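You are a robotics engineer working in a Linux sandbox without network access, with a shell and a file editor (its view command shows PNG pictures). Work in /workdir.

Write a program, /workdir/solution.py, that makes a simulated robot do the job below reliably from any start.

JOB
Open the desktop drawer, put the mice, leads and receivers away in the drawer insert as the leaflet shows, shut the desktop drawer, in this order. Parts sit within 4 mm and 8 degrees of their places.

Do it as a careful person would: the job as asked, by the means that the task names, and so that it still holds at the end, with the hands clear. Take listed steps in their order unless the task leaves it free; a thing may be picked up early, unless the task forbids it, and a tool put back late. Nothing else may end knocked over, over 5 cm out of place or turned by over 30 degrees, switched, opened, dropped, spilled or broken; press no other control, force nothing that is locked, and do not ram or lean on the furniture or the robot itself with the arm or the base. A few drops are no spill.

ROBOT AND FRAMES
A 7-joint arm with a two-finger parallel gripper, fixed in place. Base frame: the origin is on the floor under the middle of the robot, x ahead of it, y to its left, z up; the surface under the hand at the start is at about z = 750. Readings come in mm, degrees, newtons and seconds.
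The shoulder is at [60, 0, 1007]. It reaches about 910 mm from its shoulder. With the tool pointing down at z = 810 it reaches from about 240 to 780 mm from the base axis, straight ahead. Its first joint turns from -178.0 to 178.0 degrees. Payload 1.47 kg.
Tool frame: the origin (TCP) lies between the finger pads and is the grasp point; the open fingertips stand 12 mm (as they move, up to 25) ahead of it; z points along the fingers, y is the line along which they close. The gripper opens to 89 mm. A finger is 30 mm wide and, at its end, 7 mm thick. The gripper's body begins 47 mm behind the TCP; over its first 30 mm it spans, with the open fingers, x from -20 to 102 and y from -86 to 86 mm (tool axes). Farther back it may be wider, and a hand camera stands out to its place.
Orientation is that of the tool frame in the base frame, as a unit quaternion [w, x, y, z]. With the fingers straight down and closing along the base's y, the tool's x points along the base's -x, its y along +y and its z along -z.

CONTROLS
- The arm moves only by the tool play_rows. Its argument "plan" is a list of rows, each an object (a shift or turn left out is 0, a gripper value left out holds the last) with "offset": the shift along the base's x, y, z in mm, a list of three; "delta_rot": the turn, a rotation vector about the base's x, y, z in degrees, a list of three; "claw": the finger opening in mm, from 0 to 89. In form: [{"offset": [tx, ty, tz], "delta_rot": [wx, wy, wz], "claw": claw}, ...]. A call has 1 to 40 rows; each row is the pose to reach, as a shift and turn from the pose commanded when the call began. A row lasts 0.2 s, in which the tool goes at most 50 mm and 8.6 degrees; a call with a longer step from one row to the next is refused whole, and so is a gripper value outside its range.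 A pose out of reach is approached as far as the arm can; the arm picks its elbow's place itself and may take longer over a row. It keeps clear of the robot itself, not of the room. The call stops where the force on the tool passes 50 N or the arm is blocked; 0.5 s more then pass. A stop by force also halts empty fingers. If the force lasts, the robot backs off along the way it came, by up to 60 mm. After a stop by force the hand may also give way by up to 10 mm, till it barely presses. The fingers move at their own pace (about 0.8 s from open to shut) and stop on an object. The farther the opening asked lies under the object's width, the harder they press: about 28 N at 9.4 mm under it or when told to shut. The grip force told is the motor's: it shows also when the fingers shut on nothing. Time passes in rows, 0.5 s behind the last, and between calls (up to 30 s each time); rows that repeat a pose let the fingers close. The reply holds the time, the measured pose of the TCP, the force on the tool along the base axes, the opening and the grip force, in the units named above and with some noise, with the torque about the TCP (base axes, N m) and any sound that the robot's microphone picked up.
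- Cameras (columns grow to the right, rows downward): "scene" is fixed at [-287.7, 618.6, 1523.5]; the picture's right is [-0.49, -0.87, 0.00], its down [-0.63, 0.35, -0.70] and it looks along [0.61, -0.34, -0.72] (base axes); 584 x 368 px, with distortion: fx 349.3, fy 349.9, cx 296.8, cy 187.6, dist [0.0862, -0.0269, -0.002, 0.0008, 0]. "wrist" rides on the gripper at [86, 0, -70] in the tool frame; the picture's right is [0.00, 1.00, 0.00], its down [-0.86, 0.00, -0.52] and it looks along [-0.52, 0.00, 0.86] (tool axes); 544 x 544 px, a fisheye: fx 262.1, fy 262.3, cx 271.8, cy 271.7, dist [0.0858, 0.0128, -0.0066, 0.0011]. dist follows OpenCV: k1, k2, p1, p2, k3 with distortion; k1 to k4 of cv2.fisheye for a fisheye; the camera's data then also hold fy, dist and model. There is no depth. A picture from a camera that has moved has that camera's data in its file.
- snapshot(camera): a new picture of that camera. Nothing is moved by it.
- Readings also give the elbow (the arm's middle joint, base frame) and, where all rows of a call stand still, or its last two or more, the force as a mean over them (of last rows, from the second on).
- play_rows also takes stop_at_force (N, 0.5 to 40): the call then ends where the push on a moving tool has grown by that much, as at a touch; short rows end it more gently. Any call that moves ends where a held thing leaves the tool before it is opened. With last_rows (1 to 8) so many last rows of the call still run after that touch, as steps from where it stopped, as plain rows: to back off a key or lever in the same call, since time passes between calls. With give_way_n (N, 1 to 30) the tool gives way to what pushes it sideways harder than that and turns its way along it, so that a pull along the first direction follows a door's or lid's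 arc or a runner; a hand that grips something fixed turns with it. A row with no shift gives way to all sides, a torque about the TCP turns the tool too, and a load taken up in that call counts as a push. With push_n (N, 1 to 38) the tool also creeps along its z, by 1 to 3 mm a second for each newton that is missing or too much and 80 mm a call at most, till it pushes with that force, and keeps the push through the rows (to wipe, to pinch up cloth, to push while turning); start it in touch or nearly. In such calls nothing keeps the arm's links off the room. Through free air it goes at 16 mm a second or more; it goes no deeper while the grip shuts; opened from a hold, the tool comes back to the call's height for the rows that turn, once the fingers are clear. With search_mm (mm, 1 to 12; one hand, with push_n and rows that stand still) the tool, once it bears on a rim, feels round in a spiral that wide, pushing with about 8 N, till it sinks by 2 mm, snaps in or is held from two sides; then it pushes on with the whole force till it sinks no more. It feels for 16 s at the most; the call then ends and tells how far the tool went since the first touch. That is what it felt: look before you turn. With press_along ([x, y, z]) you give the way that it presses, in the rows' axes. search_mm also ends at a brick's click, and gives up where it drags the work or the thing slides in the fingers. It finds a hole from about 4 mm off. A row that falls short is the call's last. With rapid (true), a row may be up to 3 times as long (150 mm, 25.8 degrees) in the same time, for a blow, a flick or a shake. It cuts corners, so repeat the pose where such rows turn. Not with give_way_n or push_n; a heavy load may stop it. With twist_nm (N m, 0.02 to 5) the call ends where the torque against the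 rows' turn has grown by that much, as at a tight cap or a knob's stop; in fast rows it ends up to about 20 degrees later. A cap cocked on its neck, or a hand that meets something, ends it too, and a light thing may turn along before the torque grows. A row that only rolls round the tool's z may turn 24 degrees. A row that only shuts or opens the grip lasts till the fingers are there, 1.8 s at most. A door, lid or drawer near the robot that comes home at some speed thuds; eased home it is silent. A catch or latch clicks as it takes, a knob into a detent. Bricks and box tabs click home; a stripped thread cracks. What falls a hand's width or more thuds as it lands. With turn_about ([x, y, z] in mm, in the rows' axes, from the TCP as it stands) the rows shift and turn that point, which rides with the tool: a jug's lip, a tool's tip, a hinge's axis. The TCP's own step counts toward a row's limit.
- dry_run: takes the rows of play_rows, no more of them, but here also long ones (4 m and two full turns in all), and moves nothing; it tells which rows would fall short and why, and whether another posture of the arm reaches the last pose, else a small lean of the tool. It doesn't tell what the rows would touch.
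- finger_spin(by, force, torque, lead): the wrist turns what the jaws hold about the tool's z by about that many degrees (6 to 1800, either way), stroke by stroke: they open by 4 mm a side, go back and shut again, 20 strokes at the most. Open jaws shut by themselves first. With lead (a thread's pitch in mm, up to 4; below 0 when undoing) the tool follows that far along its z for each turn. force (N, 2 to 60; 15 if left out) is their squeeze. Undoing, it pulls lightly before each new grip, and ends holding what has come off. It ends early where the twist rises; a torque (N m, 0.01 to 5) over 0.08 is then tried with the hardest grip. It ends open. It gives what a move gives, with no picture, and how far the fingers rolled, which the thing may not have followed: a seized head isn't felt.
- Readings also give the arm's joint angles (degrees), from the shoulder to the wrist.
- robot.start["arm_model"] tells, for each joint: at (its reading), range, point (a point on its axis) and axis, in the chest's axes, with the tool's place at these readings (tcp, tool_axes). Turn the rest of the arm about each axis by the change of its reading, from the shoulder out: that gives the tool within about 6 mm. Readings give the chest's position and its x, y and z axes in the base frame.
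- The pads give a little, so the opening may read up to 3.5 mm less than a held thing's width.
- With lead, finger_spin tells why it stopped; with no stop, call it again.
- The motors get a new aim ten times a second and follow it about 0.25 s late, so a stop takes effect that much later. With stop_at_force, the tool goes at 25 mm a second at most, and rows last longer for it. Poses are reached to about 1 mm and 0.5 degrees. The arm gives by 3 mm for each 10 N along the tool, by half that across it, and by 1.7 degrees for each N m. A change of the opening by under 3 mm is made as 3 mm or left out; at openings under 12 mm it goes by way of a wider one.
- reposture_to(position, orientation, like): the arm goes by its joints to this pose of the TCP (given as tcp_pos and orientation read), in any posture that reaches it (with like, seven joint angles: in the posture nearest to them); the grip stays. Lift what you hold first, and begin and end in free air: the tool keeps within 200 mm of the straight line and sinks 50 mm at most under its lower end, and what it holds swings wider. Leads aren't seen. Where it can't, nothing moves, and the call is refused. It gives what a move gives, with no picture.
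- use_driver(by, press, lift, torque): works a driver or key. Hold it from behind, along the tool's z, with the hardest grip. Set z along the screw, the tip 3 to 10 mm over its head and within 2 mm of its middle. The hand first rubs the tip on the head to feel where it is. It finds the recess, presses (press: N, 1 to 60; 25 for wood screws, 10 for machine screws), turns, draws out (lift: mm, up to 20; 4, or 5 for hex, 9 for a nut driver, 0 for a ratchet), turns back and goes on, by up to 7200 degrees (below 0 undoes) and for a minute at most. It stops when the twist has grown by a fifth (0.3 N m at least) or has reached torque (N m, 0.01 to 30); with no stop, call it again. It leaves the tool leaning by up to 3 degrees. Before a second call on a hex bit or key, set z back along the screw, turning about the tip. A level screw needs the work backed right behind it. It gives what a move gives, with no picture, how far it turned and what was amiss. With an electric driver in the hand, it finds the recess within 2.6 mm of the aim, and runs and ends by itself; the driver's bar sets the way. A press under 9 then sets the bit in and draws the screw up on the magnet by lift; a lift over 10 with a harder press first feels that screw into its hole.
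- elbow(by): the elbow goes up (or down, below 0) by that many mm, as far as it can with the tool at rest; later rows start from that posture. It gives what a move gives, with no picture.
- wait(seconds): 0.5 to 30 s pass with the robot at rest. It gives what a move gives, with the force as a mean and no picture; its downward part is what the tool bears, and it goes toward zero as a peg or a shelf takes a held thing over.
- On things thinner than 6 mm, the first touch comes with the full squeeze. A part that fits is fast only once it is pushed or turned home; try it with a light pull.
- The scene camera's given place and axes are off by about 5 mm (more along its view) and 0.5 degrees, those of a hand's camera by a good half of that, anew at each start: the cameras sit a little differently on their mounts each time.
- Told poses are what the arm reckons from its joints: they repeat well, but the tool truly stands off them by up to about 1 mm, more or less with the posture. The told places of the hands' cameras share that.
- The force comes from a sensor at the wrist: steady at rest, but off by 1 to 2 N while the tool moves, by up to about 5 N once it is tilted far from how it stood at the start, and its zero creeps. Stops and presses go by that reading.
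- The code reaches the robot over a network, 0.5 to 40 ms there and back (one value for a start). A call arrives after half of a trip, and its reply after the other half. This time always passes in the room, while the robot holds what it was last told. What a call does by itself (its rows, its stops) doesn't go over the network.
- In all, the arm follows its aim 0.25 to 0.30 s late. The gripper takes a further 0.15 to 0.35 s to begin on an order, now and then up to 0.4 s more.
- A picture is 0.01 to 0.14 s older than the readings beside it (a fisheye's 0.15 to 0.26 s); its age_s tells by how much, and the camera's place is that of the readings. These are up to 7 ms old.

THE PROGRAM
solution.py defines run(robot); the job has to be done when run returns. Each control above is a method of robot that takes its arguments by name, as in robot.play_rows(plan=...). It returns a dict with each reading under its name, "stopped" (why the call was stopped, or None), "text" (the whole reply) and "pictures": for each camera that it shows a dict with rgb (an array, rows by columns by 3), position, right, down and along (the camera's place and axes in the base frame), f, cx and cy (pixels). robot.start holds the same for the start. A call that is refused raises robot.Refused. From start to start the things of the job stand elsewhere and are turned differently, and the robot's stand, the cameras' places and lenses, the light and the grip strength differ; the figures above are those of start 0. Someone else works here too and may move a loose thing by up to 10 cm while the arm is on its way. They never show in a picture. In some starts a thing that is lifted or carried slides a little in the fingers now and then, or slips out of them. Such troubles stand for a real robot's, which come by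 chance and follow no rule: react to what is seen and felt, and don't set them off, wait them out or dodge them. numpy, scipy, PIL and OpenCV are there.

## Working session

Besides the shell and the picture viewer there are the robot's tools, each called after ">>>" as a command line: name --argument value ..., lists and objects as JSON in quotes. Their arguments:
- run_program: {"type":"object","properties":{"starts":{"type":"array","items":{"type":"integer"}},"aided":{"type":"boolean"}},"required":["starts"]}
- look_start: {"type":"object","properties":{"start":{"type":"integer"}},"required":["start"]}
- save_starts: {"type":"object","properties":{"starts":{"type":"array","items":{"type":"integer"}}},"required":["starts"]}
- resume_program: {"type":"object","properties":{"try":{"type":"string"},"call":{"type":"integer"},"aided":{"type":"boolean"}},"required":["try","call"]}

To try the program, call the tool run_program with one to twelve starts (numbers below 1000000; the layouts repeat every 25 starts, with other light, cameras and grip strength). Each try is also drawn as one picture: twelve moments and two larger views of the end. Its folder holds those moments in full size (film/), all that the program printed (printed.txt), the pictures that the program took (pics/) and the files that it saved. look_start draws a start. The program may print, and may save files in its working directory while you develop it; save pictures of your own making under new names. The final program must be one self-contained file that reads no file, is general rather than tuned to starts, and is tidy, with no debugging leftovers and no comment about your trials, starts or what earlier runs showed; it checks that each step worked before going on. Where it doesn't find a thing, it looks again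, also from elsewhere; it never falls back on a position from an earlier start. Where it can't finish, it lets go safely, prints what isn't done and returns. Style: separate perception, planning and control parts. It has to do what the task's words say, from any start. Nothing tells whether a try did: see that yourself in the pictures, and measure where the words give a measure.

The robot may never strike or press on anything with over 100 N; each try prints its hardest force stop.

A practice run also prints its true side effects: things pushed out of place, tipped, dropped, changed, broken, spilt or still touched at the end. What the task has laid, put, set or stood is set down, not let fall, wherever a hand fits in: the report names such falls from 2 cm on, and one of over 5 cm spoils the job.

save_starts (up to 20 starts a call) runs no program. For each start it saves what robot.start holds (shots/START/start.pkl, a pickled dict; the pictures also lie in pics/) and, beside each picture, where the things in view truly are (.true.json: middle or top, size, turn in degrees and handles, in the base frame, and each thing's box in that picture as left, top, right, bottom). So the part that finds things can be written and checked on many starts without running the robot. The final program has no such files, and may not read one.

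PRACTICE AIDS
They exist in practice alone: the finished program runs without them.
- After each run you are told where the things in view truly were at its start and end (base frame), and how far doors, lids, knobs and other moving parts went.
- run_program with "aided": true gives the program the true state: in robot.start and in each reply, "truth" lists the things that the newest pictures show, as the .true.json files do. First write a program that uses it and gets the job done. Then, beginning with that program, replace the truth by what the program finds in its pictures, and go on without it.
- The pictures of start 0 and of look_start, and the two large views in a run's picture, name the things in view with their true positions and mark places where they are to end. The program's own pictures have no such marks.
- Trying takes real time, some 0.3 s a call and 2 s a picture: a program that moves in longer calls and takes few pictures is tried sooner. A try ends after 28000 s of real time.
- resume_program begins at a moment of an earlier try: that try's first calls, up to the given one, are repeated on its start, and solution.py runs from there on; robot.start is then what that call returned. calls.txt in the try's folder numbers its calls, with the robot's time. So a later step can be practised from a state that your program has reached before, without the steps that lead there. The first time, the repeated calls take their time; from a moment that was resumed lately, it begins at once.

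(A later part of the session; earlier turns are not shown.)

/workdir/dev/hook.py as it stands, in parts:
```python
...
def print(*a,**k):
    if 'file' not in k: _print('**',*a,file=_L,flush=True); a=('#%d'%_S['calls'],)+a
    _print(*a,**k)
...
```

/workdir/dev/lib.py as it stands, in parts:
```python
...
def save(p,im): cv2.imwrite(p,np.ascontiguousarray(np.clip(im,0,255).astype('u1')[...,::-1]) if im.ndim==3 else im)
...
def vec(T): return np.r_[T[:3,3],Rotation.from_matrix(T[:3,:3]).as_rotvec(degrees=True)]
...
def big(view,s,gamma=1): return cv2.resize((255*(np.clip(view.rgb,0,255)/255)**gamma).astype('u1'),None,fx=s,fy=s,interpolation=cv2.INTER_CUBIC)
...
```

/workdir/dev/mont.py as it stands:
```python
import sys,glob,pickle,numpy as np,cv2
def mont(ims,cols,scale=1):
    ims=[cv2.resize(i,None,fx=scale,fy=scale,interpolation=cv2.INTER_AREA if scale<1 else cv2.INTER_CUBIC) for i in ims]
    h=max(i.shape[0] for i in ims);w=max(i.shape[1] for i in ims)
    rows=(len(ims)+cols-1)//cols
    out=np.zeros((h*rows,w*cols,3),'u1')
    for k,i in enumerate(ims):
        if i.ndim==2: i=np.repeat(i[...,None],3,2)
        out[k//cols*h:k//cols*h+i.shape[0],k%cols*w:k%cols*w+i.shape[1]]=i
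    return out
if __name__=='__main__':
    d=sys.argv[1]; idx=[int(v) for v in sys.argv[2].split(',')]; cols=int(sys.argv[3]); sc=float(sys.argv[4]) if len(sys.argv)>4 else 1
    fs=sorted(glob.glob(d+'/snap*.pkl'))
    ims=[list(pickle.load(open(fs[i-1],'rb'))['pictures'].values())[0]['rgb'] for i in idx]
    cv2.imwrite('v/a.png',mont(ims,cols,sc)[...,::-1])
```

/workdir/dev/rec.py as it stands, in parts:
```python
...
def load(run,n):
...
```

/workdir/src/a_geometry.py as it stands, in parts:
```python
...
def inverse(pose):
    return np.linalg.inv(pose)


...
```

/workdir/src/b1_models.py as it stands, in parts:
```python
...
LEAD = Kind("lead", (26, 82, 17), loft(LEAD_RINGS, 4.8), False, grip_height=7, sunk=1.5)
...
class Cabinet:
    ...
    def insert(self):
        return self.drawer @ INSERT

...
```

```bash
cd /workdir; cat src/g_job.py; cat dev/lg.sh; cat runs/019_start9/printed.txt | head -40
```

```text
# ======================================================================================
# The job
# ======================================================================================

MOST_STEPS = 80
MOST_TROUBLES = 7  # one after another
AJAR = 60.0        # to here the drawer goes back when something is too close to it to be gripped


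class Job:
    """Chooses each step by what is known, and looks at everything anew after a trouble."""

    def __init__(self, robot):
        self.arm = Arm(robot)
        self.lookout = Lookout(self.arm, Cameras(robot, self.arm))
        self.handler = Handler(self.arm, self.lookout)
        self.world = None
        self.just_surveyed = False
        self.stand_home = None  # where the stand has to go back to

    def do(self):
        troubles = 0
        for _ in range(MOST_STEPS):
            try:
                if troubles and self.world and not self.just_surveyed:
                    self.survey()
                step = self.next_step()
                if step is None:
                    return
                step()
                troubles = 0
            except Trouble as trouble:
                troubles += 1
                self.just_surveyed = False
                self.handler.free_hand(self.world)
                print(f"{'Looking again' if troubles < MOST_TROUBLES else 'Giving up'}, as {trouble}.")
                if troubles == MOST_TROUBLES:
                    return

    def next_step(self):
        world = self.world
        if world is None:
            return self.find_cabinet
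        if not all(place.filled for place in world.places):
            return self.stow_next if world.cabinet.is_open else self.open_drawer
        if world.cabinet.opened != 0:
            return self.shut_drawer
        return None if self.stand_home is None else self.return_stand

    def find_cabinet(self):
        self.world = self.lookout.find_cabinet()
        self.just_surveyed = True

    def survey(self):
        self.lookout.survey(self.world)
        self.just_surveyed = True

    def carry_out(self, transfer):
        self.just_surveyed = False
        return self.handler.carry_out(self.world, transfer)

    def move_drawer(self, opened):
        self.just_surveyed = False
        self.handler.move_drawer(self.world, opened)

    def make_room(self, things):
        """Park one of the things, or a neighbour. False if none of them can be."""
        transfer = plan_making_room(self.world, things)
        if transfer is None:
            return False
        if transfer.thing.kind is STAND and self.stand_home is None:
            self.stand_home = transfer.thing.pose
        self.carry_out(transfer)
        return True

    def open_drawer(self):
        """Take one thing out of the drawer's way or, once it is seen to be clear, open the drawer."""
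        world = self.world
        if world.cabinet.opened == 0 and world.missing():
            raise Trouble(f"a {world.missing()[0].name} is not to be seen")
        things = in_the_way(world)
        if things and self.make_room(things):
            return
        if any(blocks_drawer(world.cabinet, thing) for thing in things):
            raise Trouble(f"the {things[0].kind.name} can't be taken out of the drawer's way")
        if not self.just_surveyed:
            self.survey()
            return
        self.move_drawer(DRAWER_TRAVEL)
        self.lookout.check_drawer(world)

    def stow_next(self):
        world = self.world
        kind = next(kind for kind in STOWING_ORDER if world.empty_places(kind))
        things = world.all_loose(kind)
        if not things:
            raise Trouble(f"a {kind.name} is not to be seen")
        transfer = cheapest(plan_stowing(world, thing) for thing in things)
        if transfer:
            self.carry_out(transfer)
        elif not self.make_room(things):
            if not any(thing.on_desk for thing in things + world.all_loose(STAND)):
                raise Trouble(f"there is no room to grip the {kind.name}")
            self.move_drawer(AJAR)

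    def shut_drawer(self):
        if not self.world.cabinet.is_open:
            self.move_drawer(DRAWER_TRAVEL)
        self.lookout.check_drawer(self.world)
        if not all(place.filled for place in self.world.places):
            raise Trouble("not everything sits in its place")
        self.move_drawer(0)

    def return_stand(self):
        for stand in self.world.all_loose(STAND):
            home = self.stand_home
            if gap(stand.pose, home)[1] > 90:
                home = home @ END_FOR_END
            distance, angle = gap(stand.pose, home)
            if distance < 15 and angle < 10:
                self.stand_home = None
                return
            transfer = plan_transfer(self.world, stand, home)
            if transfer:
                self.carry_out(transfer)
                self.survey()
                return
        raise Trouble("the stand can't be put back")

    def withdraw(self):
        if self.world:
            with contextlib.suppress(Trouble):
                Driver(self.arm).go(self.world, vantage(self.world.cabinet, *FRONT_VANTAGE))

    def left_undone(self):
        if self.world is None:
            return ["the whole job"]
        undone = [f"putting away a {place.kind.name}" for place in self.world.places if not place.filled]
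        if self.world.cabinet.opened != 0:
            undone.append("shutting the drawer")
        if self.stand_home is not None:
            undone.append("putting the receiver stand back")
        return undone


def run(robot):
    job = Job(robot)
    job.do()
    job.withdraw()
    undone = job.left_undone()
    print(f"Not done: {', '.join(undone)}." if undone else "Everything is put away and the drawer is shut.")
#!/bin/bash
# compact log: lg.sh run from to [all]
f=$(ls -d /workdir/runs/$1*|head -1)/log.txt
awk -v a=${2:-0} -v b=${3:-9999} -v all=${4:-0} '/^#/{n=substr($1,2)+0} n>=a&&n<=b{ if($0~/^#/&&$2!="PIC"&&!all) next; print}' $f | sed -E 's/play<(travel<|feel<)?//; s/<(carry_out|persist|do|run|stow|make_room|open_drawer)//g; s/stopped in row ([0-9]+): the force on the tool changed.*/TOUCH \1/; s/ +/ /g; s/\[ /[/g; s/wrist<//; s/ cpu [0-9]+//' | cut -c1-170
#20 Looking again, as the white mouse is no longer where it was.
#177 Looking again, as the hand has met something.
#221 Looking again, as the hand has met something.
#249 Looking again, as the hand has met something.
#279 Looking again, as the fingers have missed the lead.
#384 Looking again, as the arm fell short of where it should go.
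#413 Looking again, as the arm fell short of where it should go.
#442 Looking again, as the arm fell short of where it should go.
#471 Looking again, as the arm fell short of where it should go.
#537 Looking again, as the arm fell short of where it should go.
#564 Looking again, as the arm fell short of where it should go.
#592 Looking again, as the arm fell short of where it should go.
#621 Looking again, as the arm fell short of where it should go.
#650 Looking again, as the arm fell short of where it should go.
#681 Looking again, as the arm fell short of where it should go.
#711 Giving up, as the arm fell short of where it should go.
#713 Not done: putting away a receiver, putting away a receiver, shutting the drawer.
calls 713 pics 140 cpu 211 wall 1274
```

```bash
cd /workdir; dev/lg.sh 019_start9 150 180 1; echo ...; dev/lg.sh 019_start9 214 223 1;  echo ...; dev/lg.sh 019_start9 244 250 1; echo ...; dev/lg.sh 019_start9 270 280 1
```

```text
#150 PIC 30 wrist_next
 fit black mouse 0.79 seen 1.00 change [-0.4 0.6 0.1] err [-0.3 1.1 0. 0. 0. 0.1]
== TRANSFER black mouse [189.2 -234.3 -135.2] -> [42. -74.4 -0. ] place az90 lean0 cost 8.5
#151 t297 open_to<reach_for_next 3 [205.7 538.1 855.3] e[-0.2 -0.3 0.2] w 70.5 g 0.1 F [0.1, 0.5, -0.2] j [82 24 -8 105 4 52 162] 
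#152 t300 follow_route<go<reach_for 14 [269.7 378.2 870.5] e[0.3 -0.6 0.4] w 70.5 g 0.1 F [0.3, 0.6, 0.0] j [69 1 -8 133 0 46 107] 
#153 t302 move<follow_route<go<reach_for 5 [269.2 378.6 836.2] e[-0.2 -0.2 -0.4] w 70.5 g 0.0 F [-0.1, 0.5, 0.1] j [69 5 -8 135 1 40 106] 
#154 PIC 31 look_at<reach_for_next
 fit lead 0.91 seen 0.23 change [0.7 -0.5 0.5] err [0.9 -0.2 0.5 0. 0. 1. ]
 fit black mouse 0.71 seen 1.00 change [0.4 -1.2 0.1] err [-0.5 -0. 0. 0. 0. -0. ]
#155 t303 move<reach_for 5 [268.9 379.5 836.3] e[0.5 0.1 -0.3] w 70.5 g 0.1 F [0.2, 0.1, 0.2] j [69 5 -8 135 1 41 106] 
#156 t306 creep<take 11 [268.9 379. 782. ] e[0.5 -0.4 0.4] w 70.5 g 0.0 F [0.0, 0.2, -0.1] j [68 12 -7 136 3 32 104] 
#157 PIC 32 check_unmoved<take_next
 fit black mouse 0.55 seen 1.00 change [0.3 -0.1 -0. ] err [-0.2 -0.1 0. 0. 0. -0.1]
#158 t308 shut_on<take_next 3 [268.9 378.9 781.9] e[0.4 -0.4 0.2] w 56.0 g 28.0 F [0.0, 0.3, 0.0] j [68 12 -7 136 3 32 104] 
#159 t309 creep<take 3 [268.2 379.3 796.7] e[-0.2 -0.1 0.1] w 56.0 g 28.3 F [-0.2, 0.2, -0.9] j [68 10 -7 136 2 34 105] 
#160 t310 move<take 5 [268.4 379.1 826.6] e[0. -0.3 -0. ] w 56.0 g 27.5 F [0.2, 0.3, -1.0] j [68 6 -7 135 1 39 106] 
#161 t316 follow_route<go<put_into 25 [121.8 539.3 891. ] e[-0.3 0.2 0. ] w 56.0 g 28.0 F [0.3, 0.5, -0.6] j [76 18 9 107 -3 55 -4] 
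#162 t317 move<follow_route<go<put_into 5 [122. 539.1 830.6] e[-0.1 0. -0.4] w 56.0 g 28.1 F [-0.2, 0.5, -0.8] j [75 24 9 110 -4 47 -4] 
#163 PIC 33 put_into_next
 fit_held black mouse change [-0.1 0.1 0.3 0.4 0.1 -0.2] prior err [-0.1 0.5 -0.4 0.1 0.2 0. ] post err [-0.2 0.5 -0.1 0.5 0.3 -0.2]
 fit_insert 0.92 seen 0.15 change [-1. -1.4 0. 0. 0. 0.2]
#164 t319 move<lower<feel_in<put_into 5 [120.7 537.8 815.8] e[-0.5 -0.1 0.1] w 56.0 g 27.7 F [-0.1, 0.4, -0.9] j [76 25 9 110 -5 45 -3] 
#165 t322 lower<feel_in<put_into 13 [121.4 538. 800.1] e[0.2 0.1 3.4] w 56.0 g 27.8 F [0.1, 0.3, 0.3] j [76 27 8 111 -6 43 -3] TOUCH 13
 feel_in black mouse True probes 1 at [0.1 0.2 0.4]
#166 t324 open_to<let_go<put_into_next 3 [121.4 538. 800.1] e[0. 0. 0.] w 66.3 g 0.0 F [0.0, 0.4, 0.0] j [76 27 8 111 -6 43 -3] 
#167 t325 move<let_go<put_into 6 [121.5 537.9 855.1] e[0.1 -0.1 0. ] w 66.3 g 0.0 F [0.1, 0.3, -0.1] j [75 21 10 109 -5 51 -4] 
#168 PIC 34 wrist_next
 fit black mouse 0.77 seen 1.00 change [0.1 -0.1 0.2] err [0.2 0. 0. 0. 0. 0.5]
== TRANSFER lead [80.3 -228.7 34.3] -> [198. -54.9 -0. ] place az90 lean10 cost 3.4
#169 t327 open_to<reach_for_next 3 [121.5 537.9 855.2] e[0.1 -0.1 0.1] w 39.5 g 0.1 F [0.1, 0.4, -0.2] j [75 21 10 109 -5 51 -4] 
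#170 t331 follow_route<go<reach_for 14 [162.3 346.2 884.8] e[-0.3 0.3 -0.3] w 39.5 g 0.1 F [-0.4, 0.2, 0.0] j [66 -18 4 152 14 41 -65] 
#171 t332 move<follow_route<go<reach_for 5 [162.7 345.6 843.8] e[0.1 -0.3 -0.3] w 39.5 g 0.0 F [-0.3, 0.2, 0.0] j [67 -12 4 154 16 33 -67] 
#172 PIC 35 look_at<reach_for_next
 fit lead 0.76 seen 1.00 change [0.9 -0. -0.1] err [0.3 0.4 0.5 0. 0. 0.2]
 fit lead 0.84 seen 0.96 change [-0.4 -0.3 -0.5] err [-0.1 0. 0.5 0. 0. -0. ]
#173 t334 move<reach_for 5 [162.8 345.7 844.1] e[0.4 0.3 0. ] w 39.5 g 0.0 F [-0.3, 0.4, 0.0] j [67 -12 4 154 16 33 -67] 
#174 t337 creep<take 12 [164.1 345.6 791.8] e[1.7 0.2 2.7] w 40.1 g 0.5 F [0.5, -1.6, 5.8] j [68 -2 4 156 22 21 -72] 
#175 t338 creep<take 7 [163.4 351.6 791.1] e[1.1 -28.8 2. ] w 39.5 g 0.0 F [-0.4, -1.1, 3.1] j [68 -2 5 155 21 22 -71] TOUCH 3
#176 t340 open_to<free_hand 3 [162.1 351.4 789.5] e[-1.3 -0.2 -1.6] w 50.0 g 0.1 F [-0.3, -0.5, 1.9] j [68 -1 5 155 22 22 -72] 
#177 t342 creep<free_hand 11 [162.3 351.5 843.9] e[-0.8 -0.1 -1.9] w 49.6 g 0.0 F [-0.3, 0.0, -0.1] j [66 -11 5 153 17 33 -67] 
** Looking again, as the hand has met something.
#178 t346 follow_route<go<views_from<check_drawer 14 [198.4 483.9 938.7] e[-0.9 0.6 -1.3] w 49.6 g 0.0 F [-0.6, -0.1, 0.3] j [62 -4 10 135 18 28 -32] 
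#179 t347 move<follow_route<go<views_from 5 [198.5 483.7 938.6] e[-0.8 0.4 -1.4] w 49.6 g 0.1 F [-0.6, 0.0, 0.3] j [62 -4 10 135 18 28 -32] 
#180 t349 open_to<views_from<check_drawer<survey<survey 3 [198.4 483.7 938.6] e[-0.8 0.3 -1.1] w 88.7 g 0.0 F [-0.7, -0.1, 0.0] j [62 -4 10 135 18 28 -32] 
...
#214 t409 open_to<reach_for_next 3 [277.4 554.3 860.7] e[-0.4 -0.3 -0.2] w 40.1 g 0.0 F [0.1, 0.2, -0.1] j [58 25 10 105 -2 42 -20] 
#215 t412 follow_route<go<reach_for 14 [159.1 350.6 875.7] e[0.2 -0.4 -0.1] w 40.1 g 0.0 F [-0.1, 0.3, -0.3] j [54 -17 17 151 20 41 -69] 
#216 t414 move<follow_route<go<reach_for 5 [158.7 351.2 843.9] e[-0.2 0.2 -0.2] w 40.1 g 0.0 F [0.0, 0.2, 0.3] j [55 -12 17 153 20 34 -70] 
#217 PIC 45 look_at<reach_for_next
 fit lead 0.80 seen 0.91 change [0.6 -0.2 -0. ] err [0.4 0.6 0.5 0. 0. -0.6]
#218 t415 move<reach_for 5 [160.1 351.4 843.9] e[0.6 0.2 -0.2] w 40.1 g 0.0 F [-0.1, 0.4, -0.3] j [55 -12 17 153 21 34 -71] 
#219 t418 creep<take 11 [159.8 351.5 792.5] e[0.3 0.3 3.4] w 40.1 g 0.1 F [0.0, -1.2, 2.2] j [55 -2 18 155 23 22 -73] TOUCH 11
#220 t420 open_to<free_hand 3 [159.7 351. 792.5] e[-0.1 -0.5 0. ] w 50.0 g 0.0 F [-0.1, -0.6, 1.5] j [55 -2 18 155 23 22 -73] 
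#221 t423 creep<free_hand 11 [159.7 351.5 847.2] e[-0.1 0.1 -0.3] w 50.0 g 0.1 F [-0.1, 0.5, -0.4] j [54 -12 17 153 21 34 -71] 
** Looking again, as the hand has met something.
#222 t426 follow_route<go<views_from<check_drawer 15 [199.7 482.5 940.1] e[-0.3 -0.2 0.1] w 50.0 g 0.1 F [0.0, 0.2, 0.2] j [50 -5 23 135 19 28 -33] 
#223 t428 move<follow_route<go<views_from 5 [199.7 482.3 940.1] e[-0.3 -0.4 0.1] w 50.0 g 0.0 F [-0.1, 0.1, 0.2] j [50 -5 23 135 20 28 -33] 
...
#244 PIC 51 look_at<reach_for_next
 fit lead 0.84 seen 0.91 change [0.1 -1. -0.6] err [0.7 0. 0.5 0. 0. -0.8]
#245 t467 move<reach_for 5 [159.8 350.3 844.6] e[0.5 0.2 0.5] w 39.5 g 0.1 F [-0.2, 0.4, 0.1] j [68 -11 3 153 16 34 -71] 
#246 t470 creep<take 12 [160.5 351.3 791.9] e[1.2 1.2 2.8] w 40.1 g 0.4 F [1.6, -1.3, 6.5] j [70 -2 3 155 21 23 -76] 
#247 t471 creep<take 7 [158.6 365. 790.6] e[-0.7 -20.1 1.5] w 40.1 g 0.2 F [0.4, -0.4, 3.1] j [70 1 4 152 21 23 -75] TOUCH 5
#248 t473 open_to<free_hand 3 [158.9 364.8 788.4] e[0.3 -0.2 -2.2] w 50.7 g 0.0 F [-0.4, -1.2, 2.0] j [70 1 4 152 22 23 -76] 
#249 t476 creep<free_hand 11 [159. 364.8 843.1] e[0.3 -0.2 -2.1] w 50.0 g 0.0 F [-0.2, 0.6, 0.1] j [68 -8 4 150 17 34 -71] 
** Looking again, as the hand has met something.
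#250 t479 follow_route<go<views_from<check_drawer 15 [200.6 483.4 938.4] e[-0.1 0.5 -1.6] w 50.0 g 0.0 F [-0.4, 0.1, 0.2] j [64 -5 8 136 18 27 -32] 
...
#270 PIC 57 look_at<reach_for_next
 fit lead 0.79 seen 0.79 change [-4.9 -0.9 11. ] err [0.5 0.1 0.5 0. 0. -0.4]
#271 t522 move<reach_for 5 [153.2 360.1 844.2] e[0. -0.1 0.1] w 39.5 g 0.1 F [-0.4, 0.5, -0.1] j [67 -10 6 151 17 34 -73] 
#272 t525 creep<take 12 [154.5 361.4 792.4] e[1.3 1.2 3.3] w 40.1 g 1.1 F [2.5, -1.9, 6.7] j [67 0 6 153 21 23 -77] 
#273 t527 creep<take 7 [152.5 393. 785.9] e[-0.7 -2.2 -3.2] w 40.9 g 0.6 F [1.7, -2.5, 2.4] j [68 6 7 147 19 24 -74] 
#274 t528 creep<take 1 [153.1 396.1 784.6] e[-0.1 0.9 0.5] w 41.2 g 0.0 F [1.3, -1.9, 2.7] j [68 6 7 146 20 23 -75] 
#275 PIC 58 check_unmoved<take_next
 fit lead 0.28 seen 0.59 change [0.9 -0.5 178. ] err [-0.8 -21.7 0.5 0. 0. 176.6]
#276 t530 shut_on<take_next 3 [152.8 395.8 784.7] e[-0.4 0.4 0.5] w 17.7 g 6.5 F [1.0, -2.5, 4.4] j [68 6 7 146 20 23 -75] 
#277 t531 free_hand 9 [152.1 395.2 785.4] e[-0.7 -0.6 35.4] w 16.7 g 4.5 F [-0.5, -1.3, 3.3] j [68 6 8 146 20 23 -75] TOUCH 2
#278 t532 open_to<free_hand 3 [152.2 396.3 785.9] e[0.1 1.1 0.5] w 27.6 g 0.2 F [-0.7, -0.1, 2.7] j [68 6 8 146 20 23 -75] 
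#279 t535 creep<free_hand 11 [152.9 396.4 839.6] e[0.8 1. -0.9] w 26.8 g 0.2 F [-0.7, 0.4, -0.3] j [67 -3 7 145 17 33 -72] 
** Looking again, as the fingers have missed the lead.
#280 t539 follow_route<go<views_from<check_drawer 15 [200.3 483.2 939.7] e[-0.3 0.4 -0.3] w 26.8 g 0.2 F [-0.5, 0.2, 0.2] j [62 -5 10 135 18 27 -32] 
```

```bash
cd /workdir; cat src/b0_shapes.py src/b1_models.py
```

```text
# ======================================================================================
# Models: shapes, the hand, the cabinet and the things
# ======================================================================================

# An edge's contrast weighs the change of red, green and blue from its left to its right side.
DARK_LEFT = (1 / 3, 1 / 3, 1 / 3)
MUCH_DARKER_LEFT = (0.14, 0.14, 0.14)  # too little weight for the soft rim of a shadow
DARK_BLUISH_LEFT = (0.6, 0.35, -0.5)
LIGHT_LEFT = (-1 / 3, -1 / 3, -1 / 3)
BLUE_LEFT = (1, 0, -1)
GREY_LEFT = (-1, 0, 0.6)  # with blue or black on the right


@dataclass
class Edges:
    points: np.ndarray
    tangents: np.ndarray
    contrast: np.ndarray

    @staticmethod
    def line(corners, contrast, step):
        points, tangents = resample(corners, step)
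        return Edges(points, tangents, np.tile(np.array(contrast, float), (len(points), 1)))

    @staticmethod
    def joined(parts):
        return Edges(*(np.concatenate([getattr(part, name) for part in parts])
                       for name in ("points", "tangents", "contrast")))


def with_mirror_image(corners, contrast):
    """A line and its counterpart on the other side of the plane x = 0."""
    return [(corners, contrast), (np.multiply(corners, (-1, 1, 1))[::-1], contrast)]


def dark_line(corners):
    """The two edges of a thin dark line that runs straight as seen from above."""
    left = 0.6 * unit(np.cross((0, 0, 1), np.subtract(corners[-1], corners[0])))
    return [(corners - left, DARK_LEFT), ((corners + left)[::-1], DARK_LEFT)]


class Shape:
    """What shows of a thing in a picture: fixed lines, and the outlines of its convex bodies."""

    def __init__(self, lines=(), bodies=(), step=4.0):
        self.lines = [Edges.line(corners, contrast, step) for corners, contrast in lines]
        self.bodies = list(bodies)
        self.step = step

    def edges(self, eye):
        outlines = [Edges.line(self.outline(points, eye), contrast, self.step)
                    for points, contrast in self.bodies]
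        return Edges.joined(self.lines + outlines)

    @staticmethod
    def outline(points, eye):
        """The closed outline of a convex body as seen from the eye, with the body on its left."""
        along = unit(points.mean(0) - eye)
        right = unit(np.cross(along, np.eye(3)[np.abs(along).argmin()]))
        rays = (points - eye) @ np.stack([right, np.cross(along, right), along], 1)
        hull = cv2.convexHull((1000 * rays[:, :2] / rays[:, 2:]).astype(np.float32),
                              clockwise=True, returnPoints=False).ravel()
        return points[np.r_[hull, hull[0]]]


def loft(rings, power, taper=0.0):
    """Points on a stack of rounded rings, each given as height, half width, rear and front."""
    angles = np.linspace(0, 2 * np.pi, 40, endpoint=False)
    x, y = (np.sign(v) * np.abs(v) ** (2 / power) for v in (np.cos(angles), np.sin(angles)))
    return np.vstack([np.c_[half * x * (1 - taper * y), rear + (front - rear) * (y + 1) / 2,
                            np.full(len(x), z)] for z, half, rear, front in rings])


def rounded_rectangle(x, y, width, length, radius):
    """A closed outline in the plane z = 0, anticlockwise."""
    points = []
    for quarter, (sx, sy) in enumerate(((1, 1), (-1, 1), (-1, -1), (1, -1))):
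        for angle in np.radians(90 * quarter + np.linspace(0, 90, 6)):
            points.append((x + sx * (width / 2 - radius) + radius * np.cos(angle),
                           y + sy * (length / 2 - radius) + radius * np.sin(angle), 0))
    return np.array(points + points[:1])


# ---- The hand, in the tool frame

FULL_OPENING = 89.0
FINGER_HALF_WIDTH = 15.0
CAMERA = (86.0, 0.0, -70.0)
HAND_BODY = Box((-25, 25), (-52, 52), (-150, -47))
HAND_FITTINGS = [Box((25, 108), (-16, 16), (-100, -65)),     # camera and bracket
                 Box((-57, -25), (-17, 17), (-122, -82)),    # connector
                 Box((-45, 45), (-45, 45), (-290, -110))]    # wrist
# Edges of one half of the open hand, as the hand's camera sees them.
HAND_EDGES = [([(-11.1, -44.4, 11.2), (10.2, -44.35, 11.15)], DARK_LEFT),
              ([(-15.05, -44.45, -21.0), (-14.95, -44.4, 7.6)], DARK_LEFT),
              ([(15.2, -46.5, 10.45), (15.25, -50.1, 10.4)], DARK_LEFT),
              ([(15.25, -51.45, 7.45), (15.15, -51.55, -4.9)], DARK_LEFT),
              ([(7.25, -65.35, -34.55), (7.1, -73.25, -42.25)], DARK_LEFT),
              ([(24.4, -28.0, -46.4), (22.8, -37.8, -46.85), (23.0, -42.9, -48.85),
                (22.85, -46.35, -51.05), (22.3, -48.55, -53.4), (22.8, -49.0, -57.0),
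                (21.9, -50.6, -67.15)], LIGHT_LEFT)]


def fingertip_reach(opening):
    """How far the fingertips stand ahead of the TCP; they swing on links 55 mm long."""
    return float(np.sqrt(55 ** 2 - (opening / 2 - 9) ** 2) - 30)


def finger_boxes(opening):
    boxes = []
    for side in (IDENTITY, turn(z=180)):
        tip = side @ shift(0, opening / 2, fingertip_reach(opening))
        boxes += [Box((-FINGER_HALF_WIDTH, FINGER_HALF_WIDTH), (0, 7), (-42, 0), tip),
                  Box((-12, 12), (7, 12), (-42, -9), tip),
                  Box((-14, 14), (-7, 40), (-8, 8), tip @ shift(0, 8, -44) @ turn(x=-45)),
                  Box((-14, 14), (-8, 43), (-100, -66), tip)]
    return boxes


# ---- The things. Each has its origin under its middle and is gripped across its x.


@dataclass(frozen=True, eq=False)
class Kind:
    name: str
    size: tuple
    body: np.ndarray      # points whose convex hull makes its outline
    light: bool           # lighter than the desk
    grip_height: float    # of the fingertips over its underside
    play: float = 2.0     # how far off it may be and still go into its place
    probes: int = 5       # at so many spots it is tried there
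    sunk: float = 3.0     # this close to the bottom of its place it is surely in
    upright: np.ndarray = None  # for a fallen receiver: the frame that it has when it stands

    def box(self, pose=IDENTITY):
        width, length, height = self.size
        return Box((-width / 2, width / 2), (-length / 2, length / 2), (0, height), pose)


MOUSE_RINGS = [(7, 28.2, -50.6, 50), (18, 28, -49.7, 48.9), (24, 25.6, -44.2, 40.6),
               (28, 21.2, -30.2, 18), (31.5, 8, -12, 6)]
MOUSE_SEAMS = [[(-25, 0.7, 24.3), (-22, 0.7, 27.2), (-16, 0.7, 30), (-7, 0.7, 31.6),
                (7, 0.7, 31.6), (16, 0.7, 30), (22, 0.7, 27.2), (25, 0.7, 24.3)],
               [(0, 3, 31.8), (0, 12, 31.2)], [(0, 40, 24.3), (0, 46, 20.6)]]
MOUSE_WELL = [(0, 13.9, 30.7), (3.5, 15.4, 30.5), (4.3, 17, 30.6), (4.3, 34.3, 27), (3.5, 36.6, 25.2),
              (0, 38.4, 24.4)]  # its right half
MOUSE_WHEEL = [(3, 20, 30.5), (3, 34, 28)]  # its right side
LEAD_RINGS = [(1, 9.8, -39.5, 39.5), (4, 10.5, -39.8, 39.8), (13, 10.2, -40, 40),
              (16, 6.9, -38.6, 38.6)]
LEAD_BAND = [(8, 7.5, 17), (-8, 7.5, 17)]
LEAD_PLUG_SIDE = [(2.3, -27, 14), (2.3, -10, 14)]
LEAD_PLUG = [(0, y, 15.5) for y in range(-25, -11, 2)]  # the silver one
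RECEIVER_RINGS = [(12, 7.9, -3.9, 3.9), (32.8, 7.9, -3.9, 3.9), (33.6, 7.2, -3.2, 3.2)]
PLUG_LENGTH = 11.0
HEAD_MIDDLE = 22.5  # of a receiver, from the tip of its plug


def fallen_receiver(width, height, roll):
    """A receiver that lies on a side, with its origin under its head and its plug towards -y."""
    upright = shift(0, -HEAD_MIDDLE, height / 2) @ turn(x=-90) @ turn(z=roll)
    return Kind("receiver", (width, 2 * HEAD_MIDDLE, height), apply(upright, RECEIVER.body), True,
                grip_height=height / 4, upright=upright)


WHITE_MOUSE = Kind("white mouse", (56, 100, 32), loft(MOUSE_RINGS, 3, 0.04), True, grip_height=10)
BLACK_MOUSE = Kind("black mouse", (56, 100, 32), loft([(1, 27, -49.5, 49)] + MOUSE_RINGS, 3, 0.04), False,
                   grip_height=10)
LEAD = Kind("lead", (26, 82, 17), loft(LEAD_RINGS, 4.8), False, grip_height=7, sunk=1.5)
RECEIVER = Kind("receiver", (16, 8, 33), loft(RECEIVER_RINGS, 8), True,
                grip_height=19, play=0.55, probes=13, sunk=5.5)
STAND = Kind("receiver stand", (40, 90, 20), Box((-20, 20), (-45, 45), (0, 20)).surface(), False,
             grip_height=4)
MICE = (WHITE_MOUSE, BLACK_MOUSE)
FALLEN = (fallen_receiver(16, 8, 0), fallen_receiver(8, 16, 90))
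STOWING_ORDER = (WHITE_MOUSE, BLACK_MOUSE, LEAD, RECEIVER)
STAND_SLOTS = [shift(0, y, 20 - PLUG_LENGTH) @ turn(z=90) for y in (-22, 22)]


@dataclass(eq=False)
class Thing:
    kind: Kind
    pose: np.ndarray

    @property
    def box(self):
        return self.kind.box(self.pose)

    @property
    def middle(self):
        return self.box.pose[:3, 3]

    @property
    def on_desk(self):
        return self.pose[2, 3] < DESK_HEIGHT + 5

    def at(self, pose):
        """The thing at another pose. A fallen receiver that is stood up is a plain one again."""
        return Thing(self.kind, pose) if is_level(pose) else Thing(RECEIVER, pose @ self.kind.upright)


# ---- The leaflet: a sheet that leans back. Its origin is the middle of its lower edge.

SHEET = turn(x=60)
SHEET_SIZE = (420, 300)
LEAFLET_DARK_DRAWINGS = [[(57.5, 45.5), (194, 45.5), (194, 89.5), (57.5, 89.5)],
                         [(-94, 70.5), (34.5, 44), (44, 77.5), (-82.5, 102.5)],
                         [(-197, 190), (-111.5, 172.5), (-106, 194.5), (-191, 211.5)]]
LEAFLET_PALE_DRAWINGS = [[(-197, 57.5), (-111, 40), (-105, 62.5), (-190, 79.5)],
                         [(105, 188), (190, 170.5), (196, 193), (111, 209.5)],
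                         [(-100, 165), (0, 146), (0, 197), (-100, 215)],
                         [(0, 164), (99, 146), (99, 200), (0, 214)]]
LEAFLET_MICE = [(90, 59), (114, 59), (138, 59), (161.5, 59)]  # in the view from above

# ---- The cabinet. Its origin is on the desk under the middle of the shut drawer's front;
#      x points to the right and y to the back.

DESK_HEIGHT = 750.0
DESK_STRIP = ((-560, 560), (-355, 80))  # the part of the desk that is searched, in x and y
HALF_FRONT = 262.0
CABINET_TOP = 88.0
DRAWER_TRAVEL = 165.0
HANDLE = (0.0, -31.0, 55.0)
HANDLE_THICKNESS = 10.0
LEAFLET_FOOT = shift(0, 25, CABINET_TOP)
INSERT = shift(0, 95, 27)  # the middle of its top face, with the drawer shut
INSERT_SIZE = (477, 152)
MOUSE_POCKETS = [shift(x, -4.8, -9) for x in (-126, -42, 42, 126)]
LEAD_POCKETS = [shift(x, 16.2, -6.5) for x in (-198, 198)]
RECEIVER_SLOTS = [shift(x, -47.9, -PLUG_LENGTH) for x in (-198, 198)]


@dataclass
class Cabinet:
    pose: np.ndarray
    leaflet: np.ndarray
    opened: float = 0.0

    @property
    def is_open(self):
        return self.opened > DRAWER_TRAVEL - 8

    @property
    def drawer(self):
        return self.pose @ shift(y=-self.opened)

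    @property
    def insert(self):
        return self.drawer @ INSERT

    def at(self, x, y, z):
        return apply(self.pose, (x, y, z))

    def with_insert_at(self, insert):
        """The cabinet as it must stand for its insert to have this pose."""
        opened = self.opened - (inverse(self.insert) @ insert)[1, 3]
        return Cabinet(insert @ inverse(INSERT) @ shift(y=opened), self.leaflet, opened)

    def carcass_boxes(self):
        width, height = SHEET_SIZE
        return [Box((-HALF_FRONT, HALF_FRONT), (20, 260), (0, CABINET_TOP), self.pose),
                Box((-width / 2, width / 2), (0, height), (-20, 0), self.leaflet @ SHEET)]

    def front_box(self):
        return Box((-HALF_FRONT, HALF_FRONT), (0, 18), (0, CABINET_TOP - 1), self.drawer)

    def handle_boxes(self):
        return [Box(x, y, (50, 60), self.drawer)
                for x, y in (((-53, 53), (-36, -26)), ((-53, -43), (-26, 0)), ((43, 53), (-26, 0)))]

    def tray_boxes(self):
        return [Box(x, y, (0, top), self.drawer)
                for x, y, top in (((-248, -239), (18, 181), 39), ((239, 248), (18, 181), 39),
                                  ((-248, 248), (173, 181), 39), ((-239, 239), (18, 173), 27))]

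    def blinds(self):
        """What may hide a part of the insert."""
        return self.carcass_boxes() + [self.front_box()]

    def boxes(self):
        return self.carcass_boxes() + [self.front_box()] + self.handle_boxes() + self.tray_boxes()


@dataclass(eq=False)
class Place:
    kind: Kind
    local: np.ndarray  # in the insert's frame
    filled: bool = False

    @property
    def depth(self):
        return -self.local[2, 3]


@dataclass
class World:
    """What is known: the cabinet, the places in its insert, and the things that are not in one."""

    cabinet: Cabinet
    places: list
    loose: list = field(default_factory=list)
    maps: list = field(default_factory=list)  # of the desk

    def pose_of(self, place):
        return self.cabinet.insert @ place.local

    def empty_places(self, kind):
        return [place for place in self.places if place.kind is kind and not place.filled]

    def all_loose(self, kind):
        return [thing for thing in self.loose if thing.kind.name == kind.name]

    def missing(self):
        """The kinds of which fewer things are known than places are empty."""
        return [kind for kind in STOWING_ORDER if len(self.all_loose(kind)) < len(self.empty_places(kind))]

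    def things(self):
        return self.loose + [Thing(p.kind, self.pose_of(p)) for p in self.places if p.filled]

    def riders(self, thing):
        """The receivers that move along with the thing, if that is their stand."""
        return [other for other in self.all_loose(RECEIVER)
                if thing.kind is STAND and not other.on_desk and thing.box.distance(other.pose[:3, 3]) < 2]

    def movable(self):
        """The loose things, apart from those that ride on the stand."""
        riders = [rider for thing in self.loose for rider in self.riders(thing)]
        return [thing for thing in self.loose if thing not in riders]

    def without(self, thing):
        gone = [thing, *self.riders(thing)]
        return replace(self, loose=[other for other in self.loose if other not in gone])

    def with_drawer_open(self):
        return replace(self, cabinet=replace(self.cabinet, opened=DRAWER_TRAVEL))

    def moved(self, thing, pose):
        """The thing, and after it its riders, as they would be with the thing at this pose."""
        return [part.at(pose @ inverse(thing.pose) @ part.pose) for part in (thing, *self.riders(thing))]

    def learn(self, found):
        """Take the things found, clearest first, as the loose ones: no more than there can be."""
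        self.loose = []
        for thing in found:
            places = [place for place in self.places if place.kind.name == thing.kind.name]
            most = sum(not place.filled for place in places) if places else 1
            if len(self.all_loose(thing.kind)) < most:
                self.loose.append(thing)

    def correct(self, thing, pose):
        for part, moved in zip([thing, *self.riders(thing)], self.moved(thing, pose)):
            part.pose = moved.pose

    def is_bare(self, points):
        return np.any([surface.shows_bare(points) for surface in self.maps], axis=0).all()


def places_for(mice):
    """The insert's places, for these kinds of mice from left to right."""
    return ([Place(kind, pocket) for kind, pocket in zip(mice, MOUSE_POCKETS)]
            + [Place(LEAD, pocket) for pocket in LEAD_POCKETS]
            + [Place(RECEIVER, slot) for slot in RECEIVER_SLOTS])
```

```bash
cd /workdir; cat dev/rec.py; cat dev/lib.py | head -50; cat dev/hook.py | head -120
```

```text
from lib import *
NM={'white travel mouse':WHITE_MOUSE,'black travel mouse':BLACK_MOUSE,'tied lead':LEAD,'white receiver':RECEIVER,'receiver stand':STAND}
KN={k.name:k for k in NM.values()};KN.update(receiver0=FALLEN[0],receiver1=FALLEN[1])
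def rdir(run): return sorted(glob.glob('/workdir/runs/%s*'%run))[0]
def load(run,n):
    r=pickle.load(open(rdir(run)+'/p%03d.pkl'%n,'rb'))
    if n<=5 and os.path.exists(rdir(run)+'/p006.pkl') and not r['state']: r['mount0']=r['mount'];r['mount']=pickle.load(open(rdir(run)+'/p006.pkl','rb'))['mount']
    r['picture']=sharpened(r['picture'])
    hand=[b.grown(1).placed(r['tool']) for b in (*finger_boxes(r['opening']),HAND_BODY)]
    r['view']=View(r['picture'],r['tool']@r['mount'],hand) if r['picture'].get('model')=='fisheye' else View(r['picture'],told_camera_pose(r['picture']))
    if r['state']:
        s=r['state'];W=World(Cabinet(*s['cab']),places_for([WHITE_MOUSE]*2+[BLACK_MOUSE]*2),[Thing(KN[k],p) for k,p in s['loose']])
        for p,f in zip(W.places,s['filled']): p.filled=f
        r['world']=W
    r['things']=[Thing(NM[t['name']],shift(*t['centre'])@turn(z=t['yaw']-(90 if NM[t['name']] is STAND else 0))@shift(z=-NM[t['name']].size[2]/2)) for t in r['truth'] or [] if t['name'] in NM]
    return r
def every(run):
    for f in sorted(glob.glob(rdir(run)+'/p[0-9]*.pkl')): yield int(f[-7:-4]),load(run,int(f[-7:-4]))
def near(r,kind,P=None):
    P=r['tool'][:3,3] if P is None else P
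    return min([t for t in r['things'] if t.kind is kind],key=lambda t:np.linalg.norm(t.middle-P),default=None)
def zoom(v,P,half,size=300,gamma=.6):
    c=v.project(np.array(P));h=half*270/np.linalg.norm(P-v.eye);s=size/2/h
    g=(np.stack(np.meshgrid(np.arange(size),np.arange(size)),-1)+.5)/s-.5+c-h
    return (255*(np.clip(v.colours(g),0,255)/255)**gamma).astype('u1')
import glob,pickle,sys,os,time,json
_order=sorted(f for f in glob.glob('/workdir/src/*.py'))
for _f in _order: exec(compile(open(_f).read(),_f,'exec'),globals())
np.set_printoptions(suppress=True,linewidth=200,precision=2)
from mont import mont
def save(p,im): cv2.imwrite(p,np.ascontiguousarray(np.clip(im,0,255).astype('u1')[...,::-1]) if im.ndim==3 else im)
def snaps(d): return [pickle.load(open(f,'rb')) for f in sorted(glob.glob(d+'/snap*.pkl'))]
def rpose(r):
    T=shift(*r['tcp_pos']);q=r['orientation'];T[:3,:3]=Rotation.from_quat([*q[1:],q[0]]).as_matrix();return T
def vec(T): return np.r_[T[:3,3],Rotation.from_matrix(T[:3,:3]).as_rotvec(degrees=True)]
def dots(im,uv,s,col=(255,0,0),r=0,o=(0,0)):
    for x,y in (uv-o+.5)*s-.5:
        if 0<=x<im.shape[1]-1 and 0<=y<im.shape[0]-1: cv2.circle(im,(int(round(x)),int(round(y))),r,col,-1)
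def big(view,s,gamma=1): return cv2.resize((255*(np.clip(view.rgb,0,255)/255)**gamma).astype('u1'),None,fx=s,fy=s,interpolation=cv2.INTER_CUBIC)
def crop(view,shape,pose,size=300,pad=12,gamma=.7,extra=None):
    P=apply(pose,shape.edges(apply(inverse(pose),view.eye)).points);uv=view.project(P)
    c=(uv.min(0)+uv.max(0))/2;h=np.ptp(uv,axis=0).max()/2+pad;s=size/2/h
    g=(np.stack(np.meshgrid(np.arange(size),np.arange(size)),-1)+.5)/s-.5+c-h
    im=(255*(np.clip(view.colours(g),0,255)/255)**gamma).astype('u1').copy()
    dots(im,uv[view.sees(P)],s,r=1,o=c-h)
    if extra is not None: dots(im,view.project(extra),s,(0,255,0),1,c-h)
    return im


# ---------------- DEV HOOK ----------------
import pickle as _pk, sys as _sys, time as _time, traceback as _tb
np.set_printoptions(suppress=True,linewidth=200,precision=1)
_L=open('log.txt','w'); _S={'n':0,'truth':None,'t':0,'calls':0}
def _log(*a): print(*a,file=_L,flush=True)
def _vec(T): return np.r_[T[:3,3],Rotation.from_matrix(T[:3,:3]).as_rotvec(degrees=True)]
def _kn(k): return k.name+('' if k not in FALLEN else str(FALLEN.index(k)))
def _who():
    f=_sys._getframe(2);n=[]
    while f and len(n)<6:
        if not f.f_code.co_name.startswith(('_','<')): n.append(f.f_code.co_name)
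        f=f.f_back
    return '<'.join(n)
_call=Arm.call
def _c(self,control,aim=None,**a):
    _S['calls']+=1
    try: _call(self,control,aim,**a)
    finally:
        r=self._r
        _log('#%d'%_S['calls'],'t%.0f'%r['t'],_who(),len(a.get('plan',[])),self.pose[:3,3],'' if aim is None else 'e%s'%(self.pose-aim)[:3,3],'w',self.opening,'g',r['grasp_force'],'F',r['force'],'j',np.round(r['joint angles']).astype(int),self.stopped or '', (r['text'][r['text'].find('sound'):][:60] if 'sound' in r['text'] else ''))
Arm.call=_c
_note=Arm.note
def _n(self,r): self._r=r; _note(self,r)
Arm.note=_n
def _p(self,camera):
    r=self.robot.snapshot(camera=camera); _S['n']+=1; _S['calls']+=1; _S['truth']=r.get('truth')
    J=_S.get('job');W=J and J.world
    st=W and dict(cab=(W.cabinet.pose,W.cabinet.leaflet,W.cabinet.opened),loose=[(_kn(t.kind),t.pose) for t in W.loose],filled=[p.filled for p in W.places])
    _pk.dump(dict(picture=r['pictures'][camera],truth=r.get('truth'),tool=self.arm.pose,opening=self.arm.opening,mount=self.mount,who=_who(),state=st,call=_S['calls'],extra=_S.get('extra')),open('p%03d.pkl'%_S['n'],'wb'))
    _log('#%d PIC %d'%(_S['calls'],_S['n']),_who(),'cpu %.0f'%_time.process_time())
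    return sharpened(r['pictures'][camera])
Cameras.picture=_p
_NM={'white travel mouse':WHITE_MOUSE,'black travel mouse':BLACK_MOUSE,'tied lead':LEAD,'white receiver':RECEIVER,'receiver stand':STAND}
def _err(kind,pose):
    ts=[t for t in _S['truth'] or [] if _NM.get(t['name']) is kind]
    if not ts: return ''
    c=apply(pose,(0,0,kind.size[2]/2)); t=min(ts,key=lambda t:np.linalg.norm(t['centre']-c))
    T=shift(*t['centre'])@turn(z=t['yaw']-(90 if kind is STAND else 0))
    e=_vec(inverse(T)@pose@shift(z=kind.size[2]/2))
    if kind in (STAND,RECEIVER): e[5]=(wrap(bearing(pose[:3,0])-bearing(T[:3,0]))+90)%180-90; e[3:5]=0
    return 'err '+str(e)
def _wrap(name,show):
    f=globals()[name]
    def g(*a,**k):
        r=f(*a,**k)
        try: _log('   ',name,show(r,*a))
        except Exception as e: _log('   ',name,'?',e)
        return r
    globals()[name]=g
_wrap('fit_held',lambda r,kind,tool,hold,*a: None if r is None else '%s change %s prior %s post %s'%(kind.name,_vec(hold@inverse(r)),_err(kind,tool@inverse(hold)),_err(kind,tool@inverse(r))))
_wrap('fit_insert',lambda r,pose,*a:'%.2f seen %.2f change %s'%(r.support,r.seen,_vec(inverse(pose)@r.pose)))
_wrap('find_camera_mount',lambda r,p,m: r is not None and _vec(inverse(m)@r))
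_wrap('find_things',lambda r,*a:[t.kind.name+str(t.pose[:2,3].round()) for t in r])
_wrap('find_strays',lambda r,*a:[_kn(t.kind)+str(t.pose[:3,3].round()) for t in r])
_wrap('receivers_in',lambda r,*a:len(r))
_wrap('fit_cabinet',lambda r,*a:r is not None and _vec(r))
_ft=fit_thing
def fit_thing(kind,pose,*a,**k):
    r=_ft(kind,pose,*a,**k)
    if _sys._getframe(1).f_code.co_name not in('find_things','find_strays','receivers_in'): _log('    fit',_kn(kind),'%.2f seen %.2f'%(r.support,r.seen),'change',_vec(inverse(pose)@r.pose)[[0,1,5]],_err(kind,r.pose))
    return r
_co=Handler.carry_out
def _carry(self,world,tr):
    _S['extra']=dict(kind=_kn(tr.thing.kind),hold=tr.grip.hold,goal=tr.goal,place=tr.place and world.places.index(tr.place))
    h=tr.grip.hold;C=inverse(world.cabinet.pose)
    _log('== TRANSFER',_kn(tr.thing.kind),_vec(C@tr.thing.pose)[[0,1,5]],'->',_vec(C@tr.goal)[[0,1,5]],'place' if tr.place else 'desk','az%d lean%d cost %.1f'%(bearing(h[:3,0]),round(np.degrees(np.arcsin(h[2,0]))),tr.cost))
    return _co(self,world,tr)
Handler.carry_out=_carry
_fi=Handler.feel_in
def _f(self,tool,place):
    n=_S['calls'];r=_fi(self,tool,place);d=self.arm.pose[:3,3]-tool[:3,3]
    _log('    feel_in',place.kind.name,r,'probes',(_S['calls']-n)//2,'at',np.array([d@tool[:3,0],d@tool[:3,1],d[2]]));return r
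Handler.feel_in=_f
_ji=Job.__init__
def _j(self,robot): _S['job']=None; _ji(self,robot); _S['job']=self
Job.__init__=_j
_print=print
def print(*a,**k):
    if 'file' not in k: _print('**',*a,file=_L,flush=True); a=('#%d'%_S['calls'],)+a
    _print(*a,**k)
_run=run
def run(robot):
    t0=_time.time()
    try: _run(robot)
    except Exception: _print(_tb.format_exc()[-900:]); _log(_tb.format_exc())
    _print('calls',_S['calls'],'pics',_S['n'],'cpu %.0f wall %.0f'%(_time.process_time(),_time.time()-t0))
```

```bash
cd /workdir/dev; cat > /tmp/a.py <<'E'
import sys; sys.path.insert(0,'/workdir/dev')
from rec import *
ims=[]
for n in (35,45,57,58):
    r=load('019_start9',n); W=r['world']; C=inverse(W.cabinet.drawer)
    print(n,[(t.kind.name,vec(C@t.pose)[[0,1,2,5]].round(1)) for t in r['things'] if t.kind is LEAD], 'tool',vec(C@r['tool']).round(1))
    ims.append(big(r['view'],1,.7))
save('/tmp/o.png',np.hstack([cv2.resize(i,(400,400)) for i in ims]))
E
python /tmp/a.py
```

```text
35 [('lead', array([  21.1, -108.9,   -0.5,   -0.2])), ('lead', array([ 80.3, -63.1,  -0.5,  33.8]))] tool [  82.8 -101.5   93.8  -80.1 -151.1   -7.2]
45 [('lead', array([197.9, 110.6,  20.5,   0.1])), ('lead', array([ 77.1, -58.5,  -0.5,  36.1]))] tool [  78.8  -96.3   93.9  -78.8 -152.    -6.5]
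57 [('lead', array([197.4, 110. ,  20.5,   0. ])), ('lead', array([ 69.4, -50.1,  -0.5,  42. ]))] tool [  76.2  -85.1   94.3  -84.6 -148.6   -7.6]
58 [('lead', array([197.4, 110. ,  20.5,   0. ])), ('lead', array([ 56.4, -33.1,  -0.5,  43. ]))] tool [  72.5  -52.    34.6  -69.6 -155.9   -6.2]
```

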